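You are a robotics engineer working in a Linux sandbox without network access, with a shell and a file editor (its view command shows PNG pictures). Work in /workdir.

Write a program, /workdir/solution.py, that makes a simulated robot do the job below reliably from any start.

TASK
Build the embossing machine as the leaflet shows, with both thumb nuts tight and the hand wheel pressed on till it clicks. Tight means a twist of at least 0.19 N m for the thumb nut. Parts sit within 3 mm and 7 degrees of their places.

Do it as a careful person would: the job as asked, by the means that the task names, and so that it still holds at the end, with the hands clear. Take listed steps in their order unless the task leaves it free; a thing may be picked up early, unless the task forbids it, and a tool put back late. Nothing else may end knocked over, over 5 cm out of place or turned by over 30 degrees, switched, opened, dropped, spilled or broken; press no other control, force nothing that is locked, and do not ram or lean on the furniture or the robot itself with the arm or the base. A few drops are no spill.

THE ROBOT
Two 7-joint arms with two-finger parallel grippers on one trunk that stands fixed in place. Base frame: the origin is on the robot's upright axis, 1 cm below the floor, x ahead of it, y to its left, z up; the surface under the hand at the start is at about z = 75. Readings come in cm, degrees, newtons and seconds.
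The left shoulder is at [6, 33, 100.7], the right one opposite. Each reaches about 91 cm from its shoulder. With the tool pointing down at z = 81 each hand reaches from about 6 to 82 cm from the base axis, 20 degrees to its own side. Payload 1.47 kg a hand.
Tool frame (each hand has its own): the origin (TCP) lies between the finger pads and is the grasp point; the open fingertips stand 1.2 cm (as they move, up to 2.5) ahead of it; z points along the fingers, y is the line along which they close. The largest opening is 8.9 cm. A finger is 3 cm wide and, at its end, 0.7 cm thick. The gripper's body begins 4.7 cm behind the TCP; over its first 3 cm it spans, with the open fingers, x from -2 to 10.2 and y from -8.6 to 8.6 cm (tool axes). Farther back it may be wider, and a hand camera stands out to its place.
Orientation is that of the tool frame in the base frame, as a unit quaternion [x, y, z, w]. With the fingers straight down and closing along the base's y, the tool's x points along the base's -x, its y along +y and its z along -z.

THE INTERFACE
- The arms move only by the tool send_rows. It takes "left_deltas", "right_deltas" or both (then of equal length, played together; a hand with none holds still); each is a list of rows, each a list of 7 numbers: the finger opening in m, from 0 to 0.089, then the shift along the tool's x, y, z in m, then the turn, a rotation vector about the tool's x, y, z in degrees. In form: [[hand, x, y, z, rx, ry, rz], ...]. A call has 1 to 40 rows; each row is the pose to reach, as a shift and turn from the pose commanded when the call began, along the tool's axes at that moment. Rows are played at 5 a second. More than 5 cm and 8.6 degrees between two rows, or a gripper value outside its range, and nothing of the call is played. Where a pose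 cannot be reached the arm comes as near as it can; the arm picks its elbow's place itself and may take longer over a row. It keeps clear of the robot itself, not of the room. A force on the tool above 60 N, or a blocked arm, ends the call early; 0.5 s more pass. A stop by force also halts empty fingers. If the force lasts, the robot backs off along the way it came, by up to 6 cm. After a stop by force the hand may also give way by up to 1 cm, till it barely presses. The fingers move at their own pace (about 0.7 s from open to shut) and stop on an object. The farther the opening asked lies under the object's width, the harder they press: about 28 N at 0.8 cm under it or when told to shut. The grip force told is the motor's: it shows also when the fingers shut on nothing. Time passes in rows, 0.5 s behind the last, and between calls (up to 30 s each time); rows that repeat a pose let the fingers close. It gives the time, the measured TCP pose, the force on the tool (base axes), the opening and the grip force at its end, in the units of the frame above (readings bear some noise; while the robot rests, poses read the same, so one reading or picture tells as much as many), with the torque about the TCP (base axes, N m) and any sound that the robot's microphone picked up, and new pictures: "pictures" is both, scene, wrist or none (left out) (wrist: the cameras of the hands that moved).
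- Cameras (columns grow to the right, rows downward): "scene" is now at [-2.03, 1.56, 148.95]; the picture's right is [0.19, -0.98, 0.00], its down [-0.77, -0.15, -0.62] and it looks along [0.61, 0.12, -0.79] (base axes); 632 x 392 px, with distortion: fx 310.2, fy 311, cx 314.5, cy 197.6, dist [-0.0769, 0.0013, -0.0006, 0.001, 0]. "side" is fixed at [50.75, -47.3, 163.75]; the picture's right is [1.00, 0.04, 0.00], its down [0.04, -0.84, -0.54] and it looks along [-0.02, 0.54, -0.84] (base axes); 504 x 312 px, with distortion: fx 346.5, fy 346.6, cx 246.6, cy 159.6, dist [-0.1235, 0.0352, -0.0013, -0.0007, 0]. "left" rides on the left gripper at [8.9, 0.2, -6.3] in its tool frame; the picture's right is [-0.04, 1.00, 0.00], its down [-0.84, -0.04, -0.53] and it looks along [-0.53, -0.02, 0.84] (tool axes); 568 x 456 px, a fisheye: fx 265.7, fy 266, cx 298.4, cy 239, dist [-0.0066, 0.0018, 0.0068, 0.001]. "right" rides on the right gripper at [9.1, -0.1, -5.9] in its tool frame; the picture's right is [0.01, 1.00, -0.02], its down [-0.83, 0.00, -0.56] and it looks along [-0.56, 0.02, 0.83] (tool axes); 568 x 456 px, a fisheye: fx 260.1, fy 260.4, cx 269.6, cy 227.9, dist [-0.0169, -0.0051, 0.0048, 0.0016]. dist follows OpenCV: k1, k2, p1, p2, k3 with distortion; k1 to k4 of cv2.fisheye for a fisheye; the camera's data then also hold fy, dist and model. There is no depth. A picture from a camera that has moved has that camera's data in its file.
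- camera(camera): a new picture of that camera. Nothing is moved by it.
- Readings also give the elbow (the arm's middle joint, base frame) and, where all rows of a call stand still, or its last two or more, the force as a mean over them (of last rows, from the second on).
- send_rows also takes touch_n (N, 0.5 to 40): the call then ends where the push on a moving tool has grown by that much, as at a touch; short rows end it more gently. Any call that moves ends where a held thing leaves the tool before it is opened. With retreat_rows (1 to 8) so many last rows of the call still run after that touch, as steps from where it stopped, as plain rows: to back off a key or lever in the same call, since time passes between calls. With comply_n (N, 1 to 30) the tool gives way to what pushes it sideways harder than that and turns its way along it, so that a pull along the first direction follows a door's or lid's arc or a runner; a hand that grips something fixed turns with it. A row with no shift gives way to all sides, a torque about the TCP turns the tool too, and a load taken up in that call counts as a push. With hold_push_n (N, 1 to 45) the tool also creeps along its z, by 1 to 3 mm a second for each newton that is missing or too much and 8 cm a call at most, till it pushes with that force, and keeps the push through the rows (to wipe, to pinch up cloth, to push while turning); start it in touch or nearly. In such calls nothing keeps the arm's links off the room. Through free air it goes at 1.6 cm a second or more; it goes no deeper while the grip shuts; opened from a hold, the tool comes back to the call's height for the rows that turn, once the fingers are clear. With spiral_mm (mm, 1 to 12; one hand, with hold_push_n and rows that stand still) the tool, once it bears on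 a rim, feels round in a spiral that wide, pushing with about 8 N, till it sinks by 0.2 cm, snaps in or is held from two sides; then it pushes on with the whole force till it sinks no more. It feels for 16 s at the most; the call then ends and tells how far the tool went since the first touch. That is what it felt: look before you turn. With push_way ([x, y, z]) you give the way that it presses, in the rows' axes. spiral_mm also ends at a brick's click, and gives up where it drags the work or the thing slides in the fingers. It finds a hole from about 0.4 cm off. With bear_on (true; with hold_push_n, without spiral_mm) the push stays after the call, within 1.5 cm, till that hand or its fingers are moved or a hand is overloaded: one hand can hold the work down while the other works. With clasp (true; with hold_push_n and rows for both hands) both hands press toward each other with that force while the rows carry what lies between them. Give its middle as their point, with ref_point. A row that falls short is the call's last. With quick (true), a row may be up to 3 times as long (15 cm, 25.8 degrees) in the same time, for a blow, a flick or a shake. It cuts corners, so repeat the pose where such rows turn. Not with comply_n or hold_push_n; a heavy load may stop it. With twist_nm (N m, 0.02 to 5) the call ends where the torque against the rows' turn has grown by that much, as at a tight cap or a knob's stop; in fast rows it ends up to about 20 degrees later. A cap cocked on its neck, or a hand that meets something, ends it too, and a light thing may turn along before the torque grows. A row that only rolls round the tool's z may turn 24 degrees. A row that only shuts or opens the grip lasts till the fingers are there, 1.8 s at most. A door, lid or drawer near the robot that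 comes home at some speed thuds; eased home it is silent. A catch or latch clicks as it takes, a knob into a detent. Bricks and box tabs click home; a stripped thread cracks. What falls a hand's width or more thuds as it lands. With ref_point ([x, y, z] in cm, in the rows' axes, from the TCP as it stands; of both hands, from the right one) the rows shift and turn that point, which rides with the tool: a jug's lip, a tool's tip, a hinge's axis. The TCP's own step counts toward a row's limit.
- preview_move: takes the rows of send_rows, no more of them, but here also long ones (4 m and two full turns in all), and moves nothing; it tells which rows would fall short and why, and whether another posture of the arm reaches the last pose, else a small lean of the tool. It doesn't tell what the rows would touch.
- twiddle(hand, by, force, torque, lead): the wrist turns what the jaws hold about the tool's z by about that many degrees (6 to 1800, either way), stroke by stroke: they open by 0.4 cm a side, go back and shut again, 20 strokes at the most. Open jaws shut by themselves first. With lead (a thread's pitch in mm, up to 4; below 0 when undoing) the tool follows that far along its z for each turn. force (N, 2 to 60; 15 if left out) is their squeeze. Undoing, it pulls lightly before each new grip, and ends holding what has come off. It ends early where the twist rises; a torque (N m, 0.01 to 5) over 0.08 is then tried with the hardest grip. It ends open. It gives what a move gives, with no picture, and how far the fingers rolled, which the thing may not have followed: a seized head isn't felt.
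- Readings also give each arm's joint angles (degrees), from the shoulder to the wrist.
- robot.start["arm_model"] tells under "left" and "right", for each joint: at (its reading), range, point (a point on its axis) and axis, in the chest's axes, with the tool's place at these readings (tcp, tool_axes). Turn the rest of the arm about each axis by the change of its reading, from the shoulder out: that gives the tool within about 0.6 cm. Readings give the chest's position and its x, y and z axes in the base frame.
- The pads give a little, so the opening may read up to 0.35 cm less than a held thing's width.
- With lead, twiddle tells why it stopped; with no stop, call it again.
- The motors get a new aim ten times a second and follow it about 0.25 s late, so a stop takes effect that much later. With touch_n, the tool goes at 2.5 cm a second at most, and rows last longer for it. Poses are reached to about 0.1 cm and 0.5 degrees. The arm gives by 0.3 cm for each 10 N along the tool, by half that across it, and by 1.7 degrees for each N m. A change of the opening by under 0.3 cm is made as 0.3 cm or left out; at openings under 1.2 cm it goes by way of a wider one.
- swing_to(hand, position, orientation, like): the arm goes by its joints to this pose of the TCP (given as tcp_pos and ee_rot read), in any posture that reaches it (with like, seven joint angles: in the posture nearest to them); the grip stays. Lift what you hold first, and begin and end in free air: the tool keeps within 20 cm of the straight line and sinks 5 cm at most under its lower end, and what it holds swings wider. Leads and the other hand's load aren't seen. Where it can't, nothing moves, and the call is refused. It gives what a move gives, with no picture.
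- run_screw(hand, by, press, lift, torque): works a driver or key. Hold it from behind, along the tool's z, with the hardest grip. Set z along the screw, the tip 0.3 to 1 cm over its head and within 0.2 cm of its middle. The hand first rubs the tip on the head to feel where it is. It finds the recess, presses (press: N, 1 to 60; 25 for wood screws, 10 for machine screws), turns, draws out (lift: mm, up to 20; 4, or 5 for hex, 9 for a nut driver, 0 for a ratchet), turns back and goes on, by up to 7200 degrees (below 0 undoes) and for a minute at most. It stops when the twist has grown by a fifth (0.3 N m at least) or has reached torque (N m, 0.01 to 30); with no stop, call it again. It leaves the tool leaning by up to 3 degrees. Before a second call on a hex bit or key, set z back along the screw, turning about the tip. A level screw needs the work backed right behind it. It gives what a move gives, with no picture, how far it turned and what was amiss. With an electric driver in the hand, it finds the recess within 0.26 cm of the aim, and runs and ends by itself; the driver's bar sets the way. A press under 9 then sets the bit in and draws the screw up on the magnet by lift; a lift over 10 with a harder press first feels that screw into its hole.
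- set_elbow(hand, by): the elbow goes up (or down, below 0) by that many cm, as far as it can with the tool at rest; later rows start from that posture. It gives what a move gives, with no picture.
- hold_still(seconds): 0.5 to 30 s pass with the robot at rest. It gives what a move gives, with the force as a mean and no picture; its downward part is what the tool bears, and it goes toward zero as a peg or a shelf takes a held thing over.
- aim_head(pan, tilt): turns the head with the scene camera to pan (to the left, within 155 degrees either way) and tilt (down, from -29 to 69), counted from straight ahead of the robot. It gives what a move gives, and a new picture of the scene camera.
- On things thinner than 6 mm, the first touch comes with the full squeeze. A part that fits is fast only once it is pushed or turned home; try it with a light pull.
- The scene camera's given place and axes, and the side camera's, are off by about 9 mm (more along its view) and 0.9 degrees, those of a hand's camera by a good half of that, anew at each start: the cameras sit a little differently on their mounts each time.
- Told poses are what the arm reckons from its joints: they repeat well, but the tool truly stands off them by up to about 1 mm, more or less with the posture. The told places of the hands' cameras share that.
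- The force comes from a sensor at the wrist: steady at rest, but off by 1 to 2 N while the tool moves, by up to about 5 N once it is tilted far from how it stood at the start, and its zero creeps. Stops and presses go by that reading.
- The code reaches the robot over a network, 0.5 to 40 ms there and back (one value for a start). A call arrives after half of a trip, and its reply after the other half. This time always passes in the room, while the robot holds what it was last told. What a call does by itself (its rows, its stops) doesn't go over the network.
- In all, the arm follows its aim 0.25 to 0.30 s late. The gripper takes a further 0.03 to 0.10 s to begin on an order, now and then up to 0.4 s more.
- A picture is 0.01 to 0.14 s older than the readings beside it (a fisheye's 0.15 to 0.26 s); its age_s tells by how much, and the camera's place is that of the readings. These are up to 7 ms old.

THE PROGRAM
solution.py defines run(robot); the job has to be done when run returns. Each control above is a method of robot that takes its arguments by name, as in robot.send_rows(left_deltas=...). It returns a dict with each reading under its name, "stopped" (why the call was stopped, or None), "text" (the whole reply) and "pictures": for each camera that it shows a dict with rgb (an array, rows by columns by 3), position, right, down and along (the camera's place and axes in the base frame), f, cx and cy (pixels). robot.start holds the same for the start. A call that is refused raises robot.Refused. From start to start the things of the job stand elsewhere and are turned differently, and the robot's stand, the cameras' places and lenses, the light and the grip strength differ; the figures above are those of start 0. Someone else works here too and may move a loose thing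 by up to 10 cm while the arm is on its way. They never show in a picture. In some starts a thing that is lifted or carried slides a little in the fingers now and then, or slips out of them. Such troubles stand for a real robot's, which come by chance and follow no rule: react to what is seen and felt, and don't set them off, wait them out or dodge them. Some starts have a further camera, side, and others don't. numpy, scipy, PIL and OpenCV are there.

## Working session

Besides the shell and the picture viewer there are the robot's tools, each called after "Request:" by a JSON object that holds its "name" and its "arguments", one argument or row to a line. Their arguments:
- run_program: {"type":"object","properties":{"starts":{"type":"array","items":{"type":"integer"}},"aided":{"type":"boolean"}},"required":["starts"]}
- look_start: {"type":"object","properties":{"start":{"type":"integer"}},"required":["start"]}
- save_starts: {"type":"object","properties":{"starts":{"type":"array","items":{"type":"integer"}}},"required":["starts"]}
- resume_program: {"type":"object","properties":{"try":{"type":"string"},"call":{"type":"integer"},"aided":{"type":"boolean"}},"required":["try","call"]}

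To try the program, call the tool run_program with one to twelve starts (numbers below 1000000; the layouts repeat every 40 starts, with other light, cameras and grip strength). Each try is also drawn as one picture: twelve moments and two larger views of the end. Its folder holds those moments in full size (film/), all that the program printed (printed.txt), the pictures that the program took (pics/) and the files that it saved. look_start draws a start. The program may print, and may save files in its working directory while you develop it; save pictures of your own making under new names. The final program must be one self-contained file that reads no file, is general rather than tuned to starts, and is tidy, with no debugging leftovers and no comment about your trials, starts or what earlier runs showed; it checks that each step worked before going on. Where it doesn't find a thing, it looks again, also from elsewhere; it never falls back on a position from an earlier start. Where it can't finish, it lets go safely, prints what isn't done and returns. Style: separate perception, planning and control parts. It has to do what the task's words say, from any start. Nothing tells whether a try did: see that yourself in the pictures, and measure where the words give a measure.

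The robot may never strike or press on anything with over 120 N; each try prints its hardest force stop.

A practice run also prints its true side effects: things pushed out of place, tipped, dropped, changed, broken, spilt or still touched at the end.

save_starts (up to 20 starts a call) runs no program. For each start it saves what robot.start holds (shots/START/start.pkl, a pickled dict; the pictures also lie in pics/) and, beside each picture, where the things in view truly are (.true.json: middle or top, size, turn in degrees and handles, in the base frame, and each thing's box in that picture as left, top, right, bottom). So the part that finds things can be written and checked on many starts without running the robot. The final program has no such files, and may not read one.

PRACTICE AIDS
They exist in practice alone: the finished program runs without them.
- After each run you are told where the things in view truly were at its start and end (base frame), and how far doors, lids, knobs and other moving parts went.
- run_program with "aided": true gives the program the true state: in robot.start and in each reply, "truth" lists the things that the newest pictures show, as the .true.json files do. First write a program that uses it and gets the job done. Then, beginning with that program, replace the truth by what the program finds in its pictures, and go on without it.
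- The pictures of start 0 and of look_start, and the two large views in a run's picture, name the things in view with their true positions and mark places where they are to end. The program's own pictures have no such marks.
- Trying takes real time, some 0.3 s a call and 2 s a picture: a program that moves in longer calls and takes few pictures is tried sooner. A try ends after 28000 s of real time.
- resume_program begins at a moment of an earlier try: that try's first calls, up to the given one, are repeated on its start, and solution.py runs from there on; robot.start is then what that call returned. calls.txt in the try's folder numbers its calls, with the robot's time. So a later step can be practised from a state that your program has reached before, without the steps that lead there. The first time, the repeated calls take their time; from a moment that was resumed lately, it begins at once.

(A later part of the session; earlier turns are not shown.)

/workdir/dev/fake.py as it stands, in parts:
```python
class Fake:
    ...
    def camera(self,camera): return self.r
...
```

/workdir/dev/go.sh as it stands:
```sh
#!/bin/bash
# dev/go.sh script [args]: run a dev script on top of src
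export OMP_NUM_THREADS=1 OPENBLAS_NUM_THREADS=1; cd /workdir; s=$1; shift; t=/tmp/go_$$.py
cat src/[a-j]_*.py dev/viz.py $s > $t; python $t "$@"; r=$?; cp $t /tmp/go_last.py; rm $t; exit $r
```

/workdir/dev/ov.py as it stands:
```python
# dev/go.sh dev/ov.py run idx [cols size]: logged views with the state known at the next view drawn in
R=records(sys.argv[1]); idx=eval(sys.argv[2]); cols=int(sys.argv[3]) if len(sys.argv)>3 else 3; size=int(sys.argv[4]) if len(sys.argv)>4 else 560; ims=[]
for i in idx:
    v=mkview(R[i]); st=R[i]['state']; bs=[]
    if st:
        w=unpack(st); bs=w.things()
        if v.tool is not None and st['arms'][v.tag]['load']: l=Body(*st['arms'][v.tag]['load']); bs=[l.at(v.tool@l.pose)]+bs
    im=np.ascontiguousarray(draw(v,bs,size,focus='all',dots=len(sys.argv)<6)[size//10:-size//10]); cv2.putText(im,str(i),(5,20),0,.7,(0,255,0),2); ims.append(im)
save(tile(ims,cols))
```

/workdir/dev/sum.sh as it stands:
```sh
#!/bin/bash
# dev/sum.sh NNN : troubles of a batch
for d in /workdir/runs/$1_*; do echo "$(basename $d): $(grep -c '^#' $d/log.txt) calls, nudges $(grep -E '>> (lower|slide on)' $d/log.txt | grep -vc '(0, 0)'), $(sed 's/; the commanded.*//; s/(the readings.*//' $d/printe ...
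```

Request:
{"name": "run_program", "arguments": {
  "starts": [1,10,11,14,15,26,38,39],
  "aided": true
}}

```text
start 1: the program ran to its end; ended at 1356 s after 591 calls; force stops 0; side effects: none; picture: runs/024_start1/film.png
truly, at the start (base frame, cm): long roller middle [62.3, 38.9, 76.5], turned -1.0 degrees; short roller middle [68.4, 39.5, 76.5], turned -1.0 degrees; top bridge middle [77.5, 30.9, 75.9], turned 67.0 degrees; bearing block middle [66.1, -6.3, 75.5], turned -49.0 degrees; bearing block middle [67.0, -12.9, 75.5], turned 29.0 degrees; bearing block middle [65.7, -16.2, 75.5], turned 151.0 degrees; bearing block middle [68.6, -20.0, 75.5], turned -23.0 degrees; feed platform middle [81.3, -9.9, 76.4], turned 70.0 degrees; feed platform middle [77.9, -19.2, 76.4], turned -26.0 degrees; thumb nut middle [70.1, -16.8, 75.3], turned -66.0 degrees; thumb nut middle [84.3, -16.4, 75.3], turned -97.0 degrees; hand wheel middle [72.0, -10.1, 77.6], turned 91.0 degrees; roller board middle [69.4, 39.2, 75.1], turned -91.0 degrees; embosser frame middle [71.1, 9.0, 79.5], turned -118.0 degrees
truly, at the end (base frame, cm): long roller middle [63.0, 4.5, 78.3], turned 12.0 degrees; short roller middle [62.8, 5.3, 81.0], turned 11.0 degrees; top bridge middle [63.0, 5.0, 84.6], turned -78.0 degrees; bearing block middle [61.9, 9.7, 79.7], turned 103.0 degrees; bearing block middle [63.8, 0.4, 82.4], turned -80.0 degrees; bearing block middle [61.9, 9.7, 82.4], turned 102.0 degrees; bearing block middle [63.8, 0.3, 79.7], turned -80.0 degrees; feed platform middle [78.3, -10.3, 76.4], turned 70.0 degrees; feed platform middle [77.2, -19.8, 76.4], turned -30.0 degrees; thumb nut middle [60.3, 9.7, 84.7], turned 31.0 degrees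; thumb nut middle [86.3, -15.2, 74.9], turned -108.0 degrees; hand wheel middle [72.0, -10.0, 77.6], turned 88.0 degrees
thumb nut at the wheel end: the platform is not where it was
thumb nut at the wheel end: the fingers missed the nut
thumb nut at the wheel end: the fingers missed the nut
thumb nut at the wheel end: the fingers missed the nut
thumb nut at the wheel end: the fingers missed the nut
thumb nut at the wheel end: the nut is not where it was
thumb nut at the wheel end: the nut is not where it was
thumb nut at the wheel end: no nut is to be seen
Not done: thumb nut at the wheel end, rear feed platform, front feed platform, hand wheel

start 10: the program ran to its end; ended at 1465 s after 641 calls; force stops 0; side effects: none; picture: runs/024_start10/film.png
truly, at the start (base frame, cm): long roller middle [60.3, 34.3, 77.0], turned 179.0 degrees; short roller middle [67.2, 35.0, 77.0], turned 179.0 degrees; top bridge middle [75.3, 36.3, 76.9], turned -96.0 degrees; bearing block middle [68.3, -8.1, 75.8], turned 141.0 degrees; bearing block middle [67.3, -17.9, 75.8], turned -64.0 degrees; bearing block middle [69.6, -22.1, 75.8], turned -150.0 degrees; bearing block middle [68.2, -26.6, 75.8], turned 130.0 degrees; feed platform middle [79.8, -9.4, 76.9], turned -70.0 degrees; feed platform middle [84.0, -21.0, 76.9], turned 42.0 degrees; thumb nut middle [74.3, -23.0, 75.6], turned -140.0 degrees; thumb nut middle [79.7, -17.2, 75.6], turned -120.0 degrees; hand wheel middle [72.9, -12.0, 78.2], turned 99.0 degrees
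truly, at the end (base frame, cm): long roller middle [65.1, 11.0, 79.0], turned 149.0 degrees; short roller middle [65.5, 11.6, 82.1], turned 149.0 degrees; top bridge middle [65.4, 11.4, 86.2], turned 59.0 degrees; bearing block middle [62.6, 6.8, 83.7], turned -121.0 degrees; bearing block middle [68.2, 16.1, 80.6], turned 59.0 degrees; bearing block middle [68.2, 16.1, 83.7], turned 59.0 degrees; bearing block middle [62.5, 6.8, 80.6], turned -121.0 degrees; feed platform middle [60.5, 14.3, 78.2], turned 59.0 degrees; feed platform middle [70.2, 8.5, 78.2], turned 59.0 degrees; thumb nut middle [66.8, 17.3, 86.3], turned 2.0 degrees; thumb nut middle [64.0, 5.6, 86.3], turned 170.0 degrees; hand wheel middle [60.6, 3.6, 79.0], turned -30.0 degrees
upper bearing block at the wheel end: the block is not where it was
The machine is built.

start 11: the program ran to its end; ended at 1279 s after 544 calls; force stops 0; side effects: none; picture: runs/024_start11/film.png
truly, at the start (base frame, cm): long roller middle [65.6, 27.6, 76.1], turned 166.0 degrees; short roller middle [72.5, 26.7, 76.1], turned 166.0 degrees; top bridge middle [77.3, 21.1, 76.0], turned -99.0 degrees; bearing block middle [63.2, -18.2, 74.9], turned 69.0 degrees; bearing block middle [76.4, -22.9, 74.9], turned -156.0 degrees; bearing block middle [73.5, -28.7, 74.9], turned -132.0 degrees; bearing block middle [66.1, -31.8, 74.9], turned 0.0 degrees; feed platform middle [81.2, -16.6, 76.0], turned 77.0 degrees; feed platform middle [82.7, -29.7, 76.0], turned 101.0 degrees; thumb nut middle [71.6, -24.3, 74.7], turned 119.0 degrees; thumb nut middle [70.5, -31.9, 74.7], turned -87.0 degrees; hand wheel middle [70.1, -18.1, 77.4], turned 95.0 degrees; embosser frame middle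 [71.5, 3.3, 79.5], turned -101.0 degrees; fittings board middle [74.3, -23.6, 76.0], turned -85.0 degrees; roller board middle [73.3, 26.2, 74.5], turned -104.0 degrees
truly, at the end (base frame, cm): long roller middle [67.3, 1.2, 78.1], turned 159.0 degrees; short roller middle [67.6, 2.0, 81.2], turned 159.0 degrees; top bridge middle [67.5, 1.5, 85.3], turned -111.0 degrees; bearing block middle [65.6, -3.2, 79.7], turned -111.0 degrees; bearing block middle [65.6, -3.2, 82.8], turned -110.0 degrees; bearing block middle [69.4, 6.7, 82.8], turned 70.0 degrees; bearing block middle [69.4, 6.7, 79.7], turned 70.0 degrees; feed platform middle [62.1, 3.6, 77.3], turned 70.0 degrees; feed platform middle [72.8, -0.4, 77.3], turned -111.0 degrees; thumb nut middle [67.2, -4.4, 85.4], turned -12.0 degrees; thumb nut middle [67.8, 7.6, 85.4], turned -177.0 degrees; hand wheel middle [64.2, -6.9, 78.1], turned 159.0 degrees
The machine is built.

start 14: the program ran to its end; ended at 1423 s after 645 calls; force stops 0; side effects: none; picture: runs/024_start14/film.png
truly, at the start (base frame, cm): long roller middle [49.0, 49.4, 77.0], turned 1.0 degrees; short roller middle [55.3, 50.2, 77.0], turned 1.0 degrees; top bridge middle [65.6, 52.3, 76.9], turned -125.0 degrees; bearing block middle [64.5, -6.6, 75.9], turned 57.0 degrees; bearing block middle [55.4, 3.3, 75.0], turned 16.0 degrees; bearing block middle [68.3, -9.7, 75.9], turned 102.0 degrees; bearing block middle [66.9, -12.8, 75.9], turned 0.0 degrees; feed platform middle [71.1, 3.1, 76.9], turned 99.0 degrees; feed platform middle [77.8, -2.7, 76.9], turned -127.0 degrees; thumb nut middle [70.0, -4.6, 75.7], turned -176.0 degrees; thumb nut middle [73.0, -8.2, 75.7], turned 134.0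 degrees; hand wheel middle [64.2, 0.3, 78.1], turned 118.0 degrees; fittings board middle [69.6, -2.8, 76.9], turned -62.0 degrees; embosser frame middle [65.0, 22.3, 80.1], turned -52.0 degrees; roller board middle [56.4, 50.0, 75.5], turned -89.0 degrees
truly, at the end (base frame, cm): long roller middle [56.6, 19.4, 78.8], turned -30.0 degrees; short roller middle [57.0, 20.0, 81.6], turned -30.0 degrees; top bridge middle [56.8, 19.7, 85.3], turned 60.0 degrees; bearing block middle [59.3, 24.0, 80.2], turned 60.0 degrees; bearing block middle [54.4, 15.6, 83.1], turned -120.0 degrees; bearing block middle [59.3, 24.1, 83.1], turned 60.0 degrees; bearing block middle [54.4, 15.6, 80.2], turned -120.0 degrees; feed platform middle [61.3, 17.1, 78.1], turned -119.0 degrees; feed platform middle [52.2, 22.3, 78.1], turned -120.0 degrees; thumb nut middle [58.0, 25.1, 85.4], turned -26.0 degrees; thumb nut middle [55.6, 14.4, 85.4], turned -15.0 degrees; hand wheel middle [52.6, 12.6, 78.8], turned 149.0 degrees; roller board middle [56.3, 50.0, 75.5], turned -89.0 degrees; embosser frame middle [56.8, 19.7, 80.1], turned -120.0 degrees
thumb nut at the wheel end: the nut is not where it was
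thumb nut at the wheel end: the fingers missed the nut
thumb nut at the wheel end: the fingers missed the nut
The machine is built.

start 15: the program ran to its end; ended at 2126 s after 689 calls; force stops 0; side effects: none; picture: runs/024_start15/film.png
truly, at the start (base frame, cm): long roller middle [71.1, 8.0, 77.3], turned -39.0 degrees; short roller middle [76.3, 4.8, 77.3], turned -39.0 degrees; top bridge middle [82.7, -1.8, 77.3], turned 44.0 degrees; bearing block middle [54.6, -44.6, 76.3], turned -105.0 degrees; bearing block middle [57.8, -37.7, 75.7], turned 101.0 degrees; bearing block middle [74.5, -53.7, 75.7], turned -20.0 degrees; bearing block middle [62.2, -54.8, 76.3], turned -56.0 degrees; feed platform middle [69.3, -48.3, 77.2], turned -58.0 degrees; feed platform middle [68.6, -59.3, 77.2], turned 73.0 degrees; thumb nut middle [57.8, -54.5, 76.1], turned 21.0 degrees; thumb nut middle [54.6, -58.4, 76.1], turned 79.0 degrees; hand wheel middle [61.4, -46.0, 78.5], turned 76.0 degrees; fittings board middle [63.3, -51.9, 77.2], turned -104.0 degrees; embosser frame middle [69.8, -20.5, 80.4], turned -52.0 degrees; roller board middle [77.0, 3.9, 75.9], turned -129.0 degrees
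truly, at the end (base frame, cm): long roller middle [64.5, -21.1, 79.1], turned -142.0 degrees; short roller middle [76.3, 4.8, 77.3], turned -39.0 degrees; top bridge middle [82.7, -1.8, 77.3], turned 44.0 degrees; bearing block middle [54.6, -44.6, 76.3], turned -105.0 degrees; bearing block middle [57.8, -37.7, 75.7], turned 101.0 degrees; bearing block middle [74.5, -53.7, 75.7], turned -20.0 degrees; bearing block middle [62.2, -54.8, 76.3], turned -56.0 degrees; feed platform middle [69.3, -48.3, 77.2], turned -58.0 degrees; feed platform middle [68.6, -59.3, 77.2], turned 73.0 degrees; thumb nut middle [57.8, -54.5, 76.1], turned 21.0 degrees; thumb nut middle [54.6, -58.4, 76.1], turned 79.0 degrees; hand wheel middle [61.4, -46.0, 78.5], turned 76.0 degrees; fittings board middle [63.3, -51.9, 77.2], turned -104.0 degrees
lower bearing block at the gear end: no block is to be seen
lower bearing block at the gear end: the block is not where it was
lower bearing block at the gear end: the block is not where it was
lower bearing block at the gear end: the block is not where it was
lower bearing block at the gear end: the block is not where it was
lower bearing block at the gear end: the block is not where it was
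lower bearing block at the gear end: no block is to be seen
lower bearing block at the gear end: no block is to be seen
Not done: lower bearing block at the gear end, lower bearing block at the wheel end, short roller, upper bearing block at the gear end, upper bearing block at the wheel end, top bridge, thumb nut at the gear end, thumb nut at the wheel end, rear feed platform, front feed platform, hand wheel

start 26: the program ran to its end; ended at 1835 s after 833 calls; force stops 0; side effects: none; picture: runs/024_start26/film.png
truly, at the start (base frame, cm): long roller middle [73.2, 7.8, 76.1], turned -30.0 degrees; short roller middle [79.1, 5.3, 76.1], turned -30.0 degrees; top bridge middle [85.1, 0.6, 76.1], turned -127.0 degrees; bearing block middle [57.6, -34.4, 75.0], turned 43.0 degrees; bearing block middle [57.2, -41.7, 75.0], turned 10.0 degrees; bearing block middle [66.6, -45.2, 75.0], turned -161.0 degrees; bearing block middle [61.2, -51.6, 75.0], turned -79.0 degrees; feed platform middle [72.2, -40.6, 76.0], turned -86.0 degrees; feed platform middle [73.5, -53.0, 76.0], turned 55.0 degrees; thumb nut middle [58.9, -46.9, 74.8], turned 30.0 degrees; thumb nut middle [64.8, -54.0, 74.8], turned -112.0 degrees; hand wheel middle [63.2, -39.0, 77.3], turned 77.0 degrees; fittings board middle [65.4, -45.1, 76.0], turned -103.0 degrees
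truly, at the end (base frame, cm): long roller middle [67.2, -11.1, 78.0], turned 152.0 degrees; short roller middle [67.5, -10.5, 80.9], turned -28.0 degrees; top bridge middle [67.4, -10.8, 84.7], turned -119.0 degrees; bearing block middle [69.8, -6.3, 79.4], turned 62.0 degrees; bearing block middle [65.0, -15.1, 79.4], turned -118.0 degrees; bearing block middle [65.0, -15.2, 82.4], turned -118.0 degrees; feed platform middle [72.8, -13.2, 77.7], turned -102.0 degrees; feed platform middle [65.0, 1.5, 75.4], turned -28.0 degrees; thumb nut middle [68.5, -5.2, 84.8], turned -117.0 degrees; thumb nut middle [66.4, -16.2, 84.8], turned 15.0 degrees; hand wheel middle [63.2, -38.9, 77.2], turned 85.0 degrees; fittings board middle [65.2, -44.9, 76.0], turned -104.0 degrees
top bridge: the bridge is not where it was
thumb nut at the wheel end: the fingers missed the nut
thumb nut at the wheel end: the fingers missed the nut
rear feed platform: the part is not seen in its seat
rear feed platform: the right arm did not arrive: it fell short
rear feed platform: the platform is not where it was
rear feed platform: the right arm did not arrive: stopped in row 32 (right hand): the held thing left the tool; the commanded pose is now the measured one
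rear feed platform: the platform is not where it was
rear feed platform: the part slipped out of the fingers
rear feed platform: the platform is not where it was
rear feed platform: the platform is not where it was
Not done: rear feed platform, front feed platform, hand wheel

start 38: the program ran to its end; ended at 1389 s after 644 calls; force stops 0; side effects: none; picture: runs/024_start38/film.png
truly, at the start (base frame, cm): long roller middle [62.1, 22.4, 76.6], turned -14.0 degrees; short roller middle [68.7, 21.5, 76.6], turned -14.0 degrees; top bridge middle [75.8, 20.4, 76.6], turned 64.0 degrees; bearing block middle [62.8, -24.8, 75.5], turned -106.0 degrees; bearing block middle [54.5, -23.9, 74.9], turned 8.0 degrees; bearing block middle [58.2, -35.3, 75.5], turned 102.0 degrees; bearing block middle [52.2, -39.9, 75.5], turned 134.0 degrees; feed platform middle [71.7, -32.9, 76.5], turned 107.0 degrees; feed platform middle [66.4, -42.7, 76.5], turned -70.0 degrees; thumb nut middle [68.9, -48.8, 75.3], turned 27.0 degrees; thumb nut middle [58.8, -39.9, 75.3], turned -4.0 degrees; hand wheel middle [64.6, -29.9, 77.8], turned 64.0 degrees; fittings board middle [65.4, -36.5, 76.5], turned -116.0 degrees; embosser frame middle [75.0, -1.2, 79.8], turned -82.0 degrees
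truly, at the end (base frame, cm): long roller middle [61.9, -5.8, 78.5], turned -29.0 degrees; short roller middle [62.3, -5.2, 81.5], turned -29.0 degrees; top bridge middle [62.3, -5.4, 85.4], turned -119.0 degrees; bearing block middle [64.7, -0.9, 83.0], turned 61.0 degrees; bearing block middle [64.7, -0.9, 80.0], turned 61.0 degrees; bearing block middle [59.7, -9.9, 83.0], turned -119.0 degrees; bearing block middle [59.7, -9.9, 80.0], turned -119.0 degrees; feed platform middle [67.0, -8.0, 77.7], turned 62.0 degrees; feed platform middle [57.5, -2.7, 77.7], turned -119.0 degrees; thumb nut middle [61.1, -11.0, 85.4], turned 76.0 degrees; thumb nut middle [63.4, 0.3, 85.5], turned 27.0 degrees; hand wheel middle [57.9, -13.0, 78.5], turned 151.0 degrees
The machine is built.

start 39: the program ran to its end; ended at 1697 s after 767 calls; force stops 0; side effects: none; picture: runs/024_start39/film.png
truly, at the start (base frame, cm): long roller middle [57.3, 44.0, 77.2], turned 13.0 degrees; short roller middle [63.3, 46.2, 77.2], turned 13.0 degrees; top bridge middle [68.9, 48.6, 77.1], turned 99.0 degrees; bearing block middle [67.6, -7.9, 76.1], turned 94.0 degrees; bearing block middle [62.1, -3.8, 76.1], turned 16.0 degrees; bearing block middle [65.4, -13.4, 76.1], turned 80.0 degrees; bearing block middle [67.1, -16.5, 76.1], turned -21.0 degrees; feed platform middle [73.3, -0.5, 77.1], turned 97.0 degrees; feed platform middle [82.1, -8.4, 77.1], turned 177.0 degrees; thumb nut middle [73.5, -9.3, 75.8], turned 126.0 degrees; thumb nut middle [72.4, -13.4, 75.8], turned -166.0 degrees; hand wheel middle [66.6, -3.7, 78.3], turned 117.0 degrees; embosser frame middle [64.6, 23.4, 80.3], turned -54.0 degrees; fittings board middle [72.2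, -7.0, 77.1], turned -63.0 degrees
truly, at the end (base frame, cm): long roller middle [59.2, 17.3, 79.0], turned -58.0 degrees; short roller middle [59.8, 17.5, 81.9], turned -58.0 degrees; top bridge middle [59.6, 17.4, 85.7], turned -148.0 degrees; bearing block middle [55.4, 14.8, 80.5], turned -148.0 degrees; bearing block middle [63.9, 20.1, 80.5], turned 32.0 degrees; bearing block middle [55.4, 14.8, 83.4], turned -148.0 degrees; bearing block middle [63.8, 20.1, 83.4], turned 33.0 degrees; feed platform middle [62.4, 13.0, 78.3], turned -148.0 degrees; feed platform middle [56.8, 21.9, 78.3], turned 32.0 degrees; thumb nut middle [56.0, 13.2, 85.8], turned -81.0 degrees; thumb nut middle [63.3, 21.7, 85.8], turned -68.0 degrees; hand wheel middle [52.4, 13.0, 79.0], turned -58.0 degrees; roller board middle [64.4, 46.2, 75.6], turned -77.0 degrees
The machine is built.
```

```bash
cd /workdir; dev/sum.sh 024 60 | cut -c1-120; grep -E '>>|camera' runs/024_start15/log.txt | sed 's/  */ /g; s/t=None camera//; s/n=0 {[^}]*}//; s/\[.taken.\]//' | head -50 | cut -c1-150 | tr '\n' '|'; dev/go.sh dev/ov.py 024_start15 "[7,8,9,10]" 2 640
```

```text
024_start1: 591 calls, nudges 2, thumb nut at the wheel end: the platform is not where it was|4 thumb nut at the wheel e
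024_start10: 641 calls, nudges 18, upper bearing block at the wheel end: the block is not where|The machine is built.|
024_start11: 544 calls, nudges 4, The machine is built.|
024_start14: 645 calls, nudges 3, thumb nut at the wheel end: the nut is not where it was|2 thumb nut at the wheel end: 
024_start15: 689 calls, nudges 0, lower bearing block at the gear end: no block is to be seen|5 lower bearing block at t
024_start26: 833 calls, nudges 0, top bridge: the bridge is not where it was|2 thumb nut at the wheel end: the fingers m
024_start38: 644 calls, nudges 17, The machine is built.|
024_start39: 767 calls, nudges 12, The machine is built.|
#6  left  view 1 |#9  left  view 2 |#12  left  view 3 |#16  right  view 4 |#18  right  view 5 |#21  right  view 6 |#27  left  view 9 |#29  left  view 10 |#31  left  view 11 |#33  left  view 12 |#35  left  view 13 |#38  left  view 14 |>> ===== long roller call 38 cpu 39|#41  right  view 15 |>> frame 0.81 [ 0.01 -0.04 -0. 0. 0. 0.12] true-est [ 0.01 0.02 -0.09] yaw -0.2 tilt 0|#49  right  view 16 |>> frame 0.78 [-0.05 0.01 -0.01 0. 0. -0.16] true-est [-0.04 -0.02 -0.08] yaw 0.2 tilt 0|#52  right  view 17 |#55  right  view 18 |>> sight long roller 0.54 0.5 [ 0.03 -0. -0.22 -0.43 0.26 0.29] true-est [-0.04 0.02 0.04] yaw -0.0 tilt 90|#57  right  view 19 |>> sight long roller 0.51 0.53 [-0.01 -0.03 -0. -0. -0. 0.25] true-est [-0.01 0.01 0.04] yaw -0.3 tilt 90|#64  right  view 20 |>> load 0.58 [-0.03 -0.02 0.11 0. -0. -0.01] true-est [-0.03 -0.05 0.06] yaw 0.2 tilt 90|>> frame 0.74 [ 0.02 0.02 -0.01 0. 0. 0.01] true-est [-0.06 -0.04 -0.07] yaw 0.2 tilt 0|#66  right  view 21 |>> load 0.59 [-0.04 -0.01 0.06 0. 0.01 -0.02] true-est [ 0. -0.04 -0.02] yaw 1.0 tilt 90|>> frame 0.77 [ 0.01 -0.02 -0.01 0. 0. -0.06] true-est [-0.07 -0.02 -0.07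] yaw 0.2 tilt 0|>> ===== long roller hover call 67 cpu 43|>> lower (0, 0) [ 0.02 0.05 -0.11]|#73  right  view 22 |>> frame 0.73 [ 0.14 0.04 -0.01 0. 0. -0.28] true-est [ 0.07 -0.03 -0.05] yaw 0.5 tilt 0|>> sits 0.62 [-0.11 0.03 -0.03] [0.11 1.74 0.56] true-est [-0.12 -0.03 -0.13] yaw 0.5 tilt 90|>> ===== lower bearing block at the gear end call 73 cpu 43|#76  left  view 23 |#79  left  view 24 |#82  left  view 25 |#86  right  view 26 |#88  right  view 27 |#90  right  view 28 |#93  right  view 29 |#96  right  view 30 |#99  right  view 31 |#102  left  view 32 |#105  left  view 33 |#107  left  view 34 |#111  right  view 35 |#113  right  view 36 |#116  right  view 37 |#120  left  view 38 |
```

View /workdir/dev/m.png

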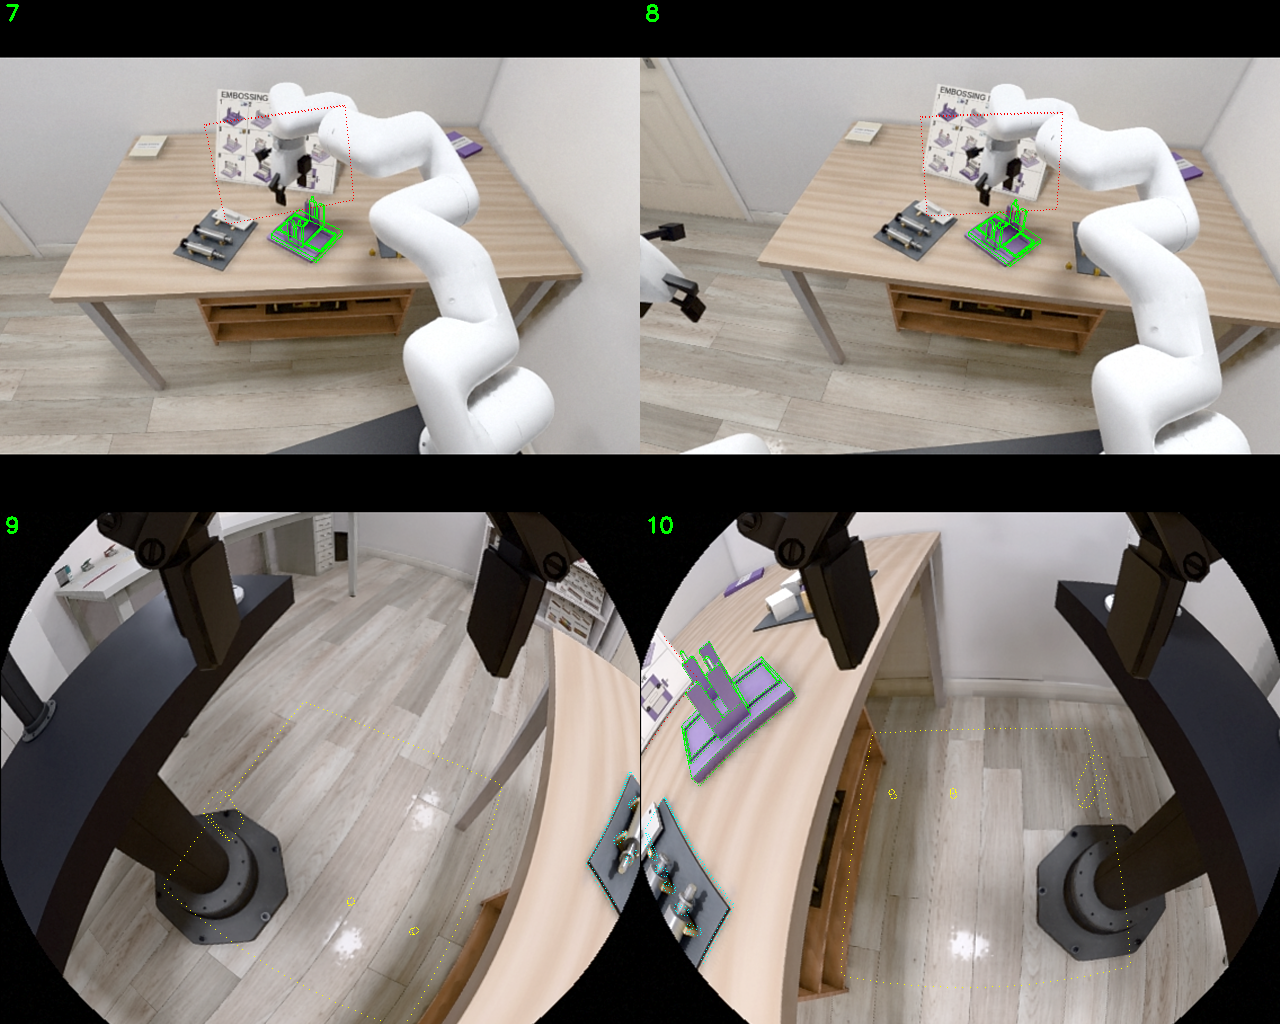

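```bash
cd /workdir && cat > dev/lg.sh <<'P'
#!/bin/bash
# dev/lg.sh run from to [regex] [width]
awk -v a=$2 -v b=$3 '/^#/{n=substr($1,2)+0} n>=a && n<=b' /workdir/runs/$1/log.txt | grep -E "${4:-.}" | sed -E 's/  */ /g; s/ t=[0-9.None]*//; s/send_rows //; s/n=0 \{.camera[^}]*\} //; s/\[.taken.\]//; s/ M=\[[^]]*\]//; s/: the force on the tool changed by as much as was asked.*/ touch/; s/; the commanded.*//; s/ \{\}//; s/true-est/e/' | cut -c1-${5:-200}
P
chmod +x dev/lg.sh; for r in 024_start1 024_start14 024_start26; do echo $r; grep -E '=====|TROUBLE' runs/$r/log.txt | awk '/thumb nut at the wheel end call/{f=1} f' | sed -E 's/>> //; s/===== //; s/ cpu.*//; s/thumb nut at the wheel end/nutW/' | tr '\n' '|'; echo; done
```

```text
024_start1
nutW call 330|TROUBLE the platform is not where it was|nutW call 340|TROUBLE the fingers missed the nut|nutW call 353|TROUBLE the fingers missed the nut|nutW call 366|TROUBLE the fingers missed the nut|nutW call 379|TROUBLE the fingers missed the nut|nutW call 391|TROUBLE the nut is not where it was|nutW call 396|TROUBLE the nut is not where it was|nutW call 486|TROUBLE no nut is to be seen|built call 578|
024_start14
nutW call 334|TROUBLE the nut is not where it was|nutW call 339|nutW hover call 362|TROUBLE the fingers missed the nut|nutW call 381|TROUBLE the fingers missed the nut|nutW call 416|rear feed platform call 542|rear feed platform hover call 560|front feed platform call 565|front feed platform hover call 585|hand wheel call 599|hand wheel hover call 628|built call 642|
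024_start26
nutW call 348|nutW hover call 381|TROUBLE the fingers missed the nut|nutW call 400|TROUBLE the fingers missed the nut|nutW call 429|rear feed platform call 588|rear feed platform hover call 617|TROUBLE the part is not seen in its seat|rear feed platform call 627|TROUBLE the right arm did not arrive: it fell short|rear feed platform call 656|TROUBLE the platform is not where it was|rear feed platform call 672|TROUBLE the right arm did not arrive: stopped in row 32 (right hand): the held thing left the tool; the commanded pose is now the measured one|rear feed platform call 688|TROUBLE the platform is not where it was|rear feed platform call 746|TROUBLE the part slipped out of the fingers|rear feed platform call 768|TROUBLE the platform is not where it was|rear feed platform call 787|TROUBLE the platform is not where it was|built call 821|
```

```bash
cd /workdir && dev/lg.sh 024_start1 331 366 '.' 170; echo; dev/lg.sh 024_start14 362 384 '.' 150; dev/lg.sh 024_start14 385 540 '>>' 130
```

```text
#331 right n=27 p=[80.61, -20.67, 83.28] F=[-0.05, 0.1, -1.11] w=8.87/0.1 q=[5, 58, 8, 57, -7, 51, -60] 
#332 camera right view 70 
#333 right n=23 p=[79.11, -13.68, 83.26] F=[-0.47, -0.02, -0.6] w=8.87/0.0 q=[22, 58, -13, 57, 12, 51, 58] 
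#334 camera right view 71 
>> sight nut 0.59 0.49 [ 0.1 -0.12 -0.17 -1.93 -2.3 1.8 ] e [-0.04 0.11 0.3 ] yaw -5.3 tilt 0
#335 right n=11 p=[77.26, -7.66, 87.68] F=[-0.16, 0.0, -0.74] w=8.87/0.1 q=[28, 56, -17, 54, 16, 57, 86] 
#336 swing_to right n=0 p=[77.27, -7.64, 87.69] F=[-0.6, 0.2, -0.9] w=8.87/0.1 q=[20, 55, 0, 54, -1, 57, 93] 
#337 camera right view 72 
#338 right n=28 p=[78.97, -9.7, 86.02] F=[-0.25, -0.15, -0.83] w=8.87/0.1 q=[8, 61, 22, 49, -22, 58, -51] 
#339 swing_to right n=0 p=[78.88, -9.58, 85.94] F=[-0.4, -0.1, -0.9] w=8.87/0.0 q=[18, 59, 0, 49, 0, 57, -59] 
#340 camera right view 73 
>> sight platform 0.08 0.05 [-1.38 0.67 0. 0. 0. 0.34] e [-0.95 -1.6 0.05] yaw -0.6 tilt 0
>> TROUBLE the platform is not where it was
>> ===== thumb nut at the wheel end call 340 cpu 65
#341 right n=8 p=[80.7, -20.89, 83.07] F=[-0.24, -0.28, -0.85] w=8.87/0.0 q=[9, 58, 0, 56, 1, 51, -64] 
#342 camera right view 74 
#343 right n=24 p=[79.22, -13.72, 83.09] F=[-0.34, -0.15, -0.88] w=8.87/0.0 q=[25, 60, -20, 56, 20, 53, 55] 
#344 swing_to right n=0 p=[79.12, -13.73, 83.11] F=[-0.3, 0.1, -0.6] w=8.87/0.0 q=[15, 58, -1, 57, 0, 51, 63] 
#345 camera right view 75 
>> sight nut 0.56 0.54 [-0.01 0.06 0.19 0.29 0.85 4.06] e [0.02 0.1 0.11] yaw -9.3 tilt 0
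#346 right n=25 p=[81.78, -18.59, 80.86] F=[0.35, -0.46, -1.9] w=3.75/0.1 q=[-10, 61, 29, 67, -9, 33, -42] 
#347 swing_to right n=0 p=[81.78, -18.52, 80.92] F=[0.5, -0.6, -1.9] w=3.75/0.1 q=[7, 57, 1, 66, 28, 36, -60] 
#348 camera right view 76 
>> sight nut 0.57 0.66 [ 0.02 0.01 -0. 0.05 -0.07 2.2 ] e [0.03 0.08 0.11] yaw -11.5 tilt 0
#349 right n=11 {'touch_n': 4.0} p=[82.93, -17.51, 78.12] F=[0.48, -0.4, -1.73] w=3.75/0.1 q=[7, 64, 2, 58, 27, 37, -61] 
#350 right n=4 {'touch_n': 4.0} p=[83.01, -17.4, 77.86] F=[0.41, -0.3, -1.64] w=3.75/0.0 q=[7, 65, 2, 57, 26, 38, -61] 
#351 right n=2 p=[83.02, -17.46, 77.98] F=[0.21, -0.73, -0.11] w=1.43/0.5 q=[7, 64, 2, 57, 26, 37, -61] 
#352 right n=2 p=[83.0, -17.39, 77.85] F=[0.35, -0.53, -1.16] w=3.75/0.1 q=[7, 65, 2, 57, 26, 37, -61] 
#353 right n=7 p=[81.82, -18.67, 80.93] F=[0.4, -0.3, -1.7] w=3.75/0.1 q=[6, 58, 3, 65, 27, 37, -62] 
>> TROUBLE the fingers missed the nut
>> ===== thumb nut at the wheel end call 353 cpu 66
#354 right n=9 p=[80.68, -20.64, 83.31] F=[-0.21, -0.28, -0.89] w=8.83/0.1 q=[13, 58, -7, 56, 8, 52, -66] 
#355 camera right view 77 
#356 right n=24 p=[79.13, -13.72, 83.21] F=[-0.11, -0.1, -0.91] w=8.83/0.0 q=[29, 61, -28, 55, 28, 54, 51] 
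#357 swing_to right n=0 p=[79.16, -13.73, 83.26] F=[0.0, -0.4, -0.9] w=8.83/0.1 q=[15, 57, -1, 57, 0, 51, 63] 
#358 camera right view 78 
>> sight nut 0.56 0.45 [ 0.35 0.37 0. -0.03 0.04 -1.26] e [0.04 0.16 0.11] yaw -10.2 tilt 0
#359 right n=25 p=[82.1, -18.14, 80.95] F=[0.61, -0.47, -1.63] w=3.69/0.0 q=[-9, 62, 28, 64, -9, 34, -42] 
#360 swing_to right n=0 p=[82.13, -18.19, 80.96] F=[0.6, -0.3, -1.6] w=3.69/0.0 q=[7, 58, 2, 63, 27, 37, -60] 
#361 camera right view 79 
>> sight nut 0.62 0.79 [-0.01 0.01 0. 0.04 -0.06 1.76] e [0.05 0.17 0.11] yaw -12.0 tilt 0
#362 right n=11 {'touch_n': 4.0} p=[83.19, -17.13, 78.06] F=[0.56, -0.39, -1.66] w=3.69/0.0 q=[7, 65, 2, 56, 26, 38, -61] 
#363 right n=4 {'touch_n': 4.0} p=[83.41, -16.95, 77.86] F=[0.49, -0.27, -1.65] w=3.69/0.0 q=[7, 67, 2, 53, 26, 39, -60] 
#364 right n=2 p=[83.44, -16.99, 77.95] F=[0.6, -0.82, -0.46] w=1.49/0.2 q=[7, 66, 2, 53, 26, 39, -60] 
#365 right n=2 p=[83.4, -16.98, 77.9] F=[0.61, -0.59, -1.24] w=3.69/0.0 q=[7, 66, 2, 54, 26, 39, -60] 
#366 right n=7 p=[82.21, -18.26, 80.96] F=[0.6, -0.3, -1.8] w=3.69/0.0 q=[6, 59, 3, 62, 26, 38, -61] 
>> TROUBLE the fingers missed the nut
>> ===== thumb nut at the wheel end call 366 cpu 67

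#362 right n=3 p=[55.34, 10.87, 89.47] F=[-0.25, 0.18, 0.03] w=2.51/24.6 q=[45, 42, -6, 68, 4, 69, 117] 
>> ===== thumb nut at the wheel end hover call 362 cpu 74
#363 right n=3 p=[55.33, 10.92, 89.39] F=[-0.32, 0.3, 0.19] w=2.51/25.3 q=[45, 43, -6, 67, 4, 70, 116] 
#364 right n=15 {'touch_n': 6.0} p=[55.34, 10.88, 88.31] F=[-0.5, 0.1, 0.7] w=2.51/24.8 q=[45, 43, -6, 69, 4, 68, 116] ["stopped in row 9 (right hand)
>> lower (0, 0) [ 0.04 -0.04 0.79]
#365 right n=2 p=[55.4, 10.91, 88.29] F=[-0.45, 0.2, 0.24] w=3.32/0.1 q=[45, 43, -6, 68, 4, 69, 116] 
#366 right n=7 p=[55.37, 10.95, 91.83] F=[-0.1, 0.3, 0.2] w=3.32/0.0 q=[45, 42, -6, 64, 4, 74, 116] 
#367 camera right view 81 
>> frame 0.8 [-0.02 -0.01 0. 0. 0. 0.01] e [-0.01 -0.06 -0.1 ] yaw -0.3 tilt 0
>> sits 0.57 [0.08 0.01 0.79] [ 2.39 0.1 35.19] e [ 0.02 -0.05 0.71] yaw 13.7 tilt 0
#368 right n=4 p=[55.3, 10.92, 90.91] F=[-0.17, 0.17, 0.12] w=3.05/0.1 q=[46, 42, -7, 67, 5, 71, 126] 
#369 right n=2 p=[55.3, 10.92, 90.91] F=[-0.19, 0.25, 0.17] w=3.05/0.2 q=[46, 42, -7, 67, 5, 71, 126] 
#370 right n=4 p=[55.35, 10.95, 89.74] F=[-0.1, 0.2, 0.2] w=3.05/0.0 q=[46, 42, -7, 68, 5, 70, 126] 
#371 right n=12 p=[55.39, 10.93, 89.78] F=[-0.4, 0.3, 0.0] w=3.05/0.0 q=[23, 46, 31, 67, -23, 72, -86] 
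#372 right n=8 {'touch_n': 4.0} p=[55.36, 10.96, 87.85] F=[-0.1, 0.36, 0.25] w=3.05/0.0 q=[23, 47, 31, 68, -23, 71, -86] 
#373 right n=2 p=[55.34, 10.94, 87.85] F=[-0.41, 0.11, 0.42] w=2.4/21.7 q=[23, 47, 31, 68, -23, 71, -86] 
#374 right n=15 {'hold_push_n': 3.0, 'twist_nm': 0.12} p=[55.39, 10.95, 87.84] F=[-0.5, 1.1, 1.1] w=2.4/22.3 q=[32, 44, 15, 69, -11, 68, -2] ['stopped
>> stroke 0 [-0.03 0.04 0.01 89.13] [14.8 -2.4] 2.4 [-0.5 1.1 1.1] True
#375 right n=2 p=[55.65, 10.68, 87.81] F=[2.39, -1.15, 0.05] w=3.05/0.0 q=[32, 44, 15, 69, -11, 68, -2] 
#376 right n=5 p=[55.12, 11.12, 89.61] F=[-0.2, 0.3, 0.0] w=3.13/0.1 q=[32, 43, 15, 68, -11, 70, -2] 
#377 right n=6 p=[55.08, 11.15, 89.73] F=[0.1, 0.1, 0.2] w=3.13/0.0 q=[24, 46, 30, 67, -22, 72, -87] 
#378 right n=8 {'touch_n': 4.0} p=[55.35, 10.96, 89.33] F=[-0.5, -0.2, 0.8] w=3.13/0.5 q=[24, 46, 30, 67, -22, 72, -87] ["stopped in row 4 (right hand
#379 right n=2 p=[55.36, 10.96, 89.36] F=[-0.19, -0.02, 0.84] w=1.51/0.0 q=[24, 46, 30, 67, -22, 72, -87] 
#380 right n=2 p=[55.34, 10.96, 89.33] F=[-0.18, 0.19, 0.34] w=3.13/0.0 q=[24, 46, 30, 67, -22, 72, -87] 
#381 right n=6 p=[55.37, 10.95, 92.86] F=[-0.3, 0.6, 0.1] w=3.13/0.1 q=[24, 45, 30, 63, -22, 77, -88] 
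>> TROUBLE the fingers missed the nut
>> ===== thumb nut at the wheel end call 381 cpu 74
#382 camera right view 82 
>> frame 0.74 [ 1.02 -0.31 -0.01 0. 0. -1.68] e [ 0.05 0. -0.09] yaw 0.4 tilt 0
>> sits 0.41 [-0.03 0.02 0.78] [ 0.01 -0.91 6.76] e [0.01 0.07 0.72] yaw 16.4 tilt 0
#383 right n=8 p=[55.09, 9.75, 90.94] F=[-0.38, 0.14, 0.19] w=3.13/0.1 q=[21, 44, 33, 69, -23, 74, -100] 
#384 swing_to right n=0 p=[55.22, 9.75, 90.94] F=[-0.2, 0.2, 0.2] w=3.13/0.1 q=[41, 40, 0, 70, 0, 70, -112] 
>> stroke 0 [ -0.06 -0.05 0.04 102.59] [-14.6 -15.4] 2.43 [-2.7 -2.4 2.4] True
>> stroke 1 [-0.01 0.04 0.02 39.9 ] [ 3.4 -103.8] 2.4 [-3.9 -3. 9.9] False
>> turned? 0.89 [ 0. 0.05 -0. 0. 0. -0.19] e [ 0.05 -0.04 -0.08] yaw 0.6 tilt 0
>> stroke 0 [ 0.01 0.01 0.09 -60.11] [-34.4 137.5] 2.4 [-0.8 -3.3 3.1] False
>> stroke 0 [ -0.13 0.07 0. 111.52] [ -5.1 -10. ] 2.4 [-0.6 1.2 0.9] True
>> TROUBLE the fingers missed the nut
>> ===== thumb nut at the wheel end call 416 cpu 77
>> frame 0.81 [ 0.87 -0.22 -0.01 0. 0. -1.37] e [ 0.06 0.04 -0.08] yaw -0.3 tilt 0
>> sits 0.48 [-0.02 -0.01 0.64] [-1.26 -0.99 18.55] e [0.04 0.01 0.53] yaw 15.7 tilt 0
>> stroke 0 [ 0.3 0.24 0.04 113.4 ] [-0.9 -9.8] 2.59 [-3.2 2.3 0.7] True
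>> stroke 1 [-0.01 0.1 0.02 39.84] [ 17.4 -97.9] 2.43 [-4.2 -0.3 9.8] False
>> turned? 0.9 [-0.46 0.46 0. 0. 0. -5.28] e [-0.02 -0.02 -0.08] yaw 0.0 tilt 0
>> stroke 0 [ -0.09 -0.17 0.06 -63.62] [-24.4 137.9] 2.43 [-0.5 1.1 4. ] False
>> stroke 0 [ 0.14 0.05 0.02 157.6 ] [-3.8 33.3] 2.4 [1.3 2.9 0.5] True
>> stroke 1 [ 0.01 -0.02 0.01 39.68] [ 22.1 -97.6] 2.4 [-2.3 -1.4 9.5] False
>> turned? 0.88 [ -0.41 1.32 -0.01 0. 0. -15.28] e [-0.01 0.03 -0.07] yaw 0.0 tilt 0
>> stroke 1 [ 0.01 -0.06 0.01 39.91] [ 15.2 -60. ] 2.4 [-6.9 -5.5 16.1] False
>> turned? 0.88 [-0.04 0. -0.01 0. 0. 0.11] e [ 0.02 0.02 -0.06] yaw -0.1 tilt 0
>> stroke 0 [ 0.17 0.02 0.04 154.38] [-3. 42.6] 2.4 [-0.9 3.5 0.4] True
>> stroke 1 [-0. -0.02 0.02 39.86] [ 22.2 -88. ] 2.4 [-6.7 -3.7 16.4] False
>> turned? 0.92 [-0.07 0.13 -0. 0. 0. -1.7 ] e [-0.06 -0.02 -0.07] yaw -0.3 tilt 0
>> stroke 0 [ 0.32 0.08 0.03 141.51] [-2. 44.2] 2.4 [2.1 4.6 0.4] True
>> stroke 1 [-0.01 0.02 0.12 39.91] [ 23. -86.6] 2.4 [-4.5 -2.4 16.4] False
>> turned? 0.88 [ -0.41 1.48 -0.01 0. 0. -15.23] e [-0.04 0.01 -0.07] yaw 0.2 tilt 0
>> stroke 1 [-0.08 -0.01 0.27 40.32] [ 23.9 -90.9] 2.4 [-7.1 -4.8 21.6] False
>> turned? 0.86 [-0.01 -0.03 -0. 0. 0. 0.36] e [-0.04 0.03 -0.07] yaw -0.1 tilt 0
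>> stroke 0 [ 0.05 -0. 0.04 161.1 ] [-4. 59.5] 2.4 [3.8 2.3 0.5] True
>> stroke 1 [ 0. -0.02 0.07 39.89] [ 21. -71.1] 2.4 [-6. -6.6 21.8] False
>> turned? 0.87 [-0.07 1.03 -0.01 0. 0. -9.42] e [-0.04 0.01 -0.06] yaw -0.3 tilt 0
>> stroke 0 [ 0.04 0.01 0.04 -132.28] [-18.8 141.6] 2.4 [1.2 2.7 2.9] False
>> stroke 0 [ -0.02 -0.02 0.05 -92.98] [-17.6 139.3] 2.4 [-1.1 -0.7 3.6] False
>> stroke 0 [ -0.03 -0.03 0.04 -132.44] [-17.6 141.9] 2.4 [-0.3 0.3 3.1] False
>> stroke 0 [ 0.01 0.03 -0. 9.71] [ 28.5 -100.5] 2.4 [-1.3 -0.4 1.4] True
>> stroke 1 [-0.12 -0. 0.69 13.45] [ 25.8 -87.8] 2.51 [-0.5 1.2 0.4] True
>> stroke 2 [-0.18 -0.1 1.04 37.04] [ 27.1 -95.4] 2.43 [-2.6 -1.3 0.6] True
```

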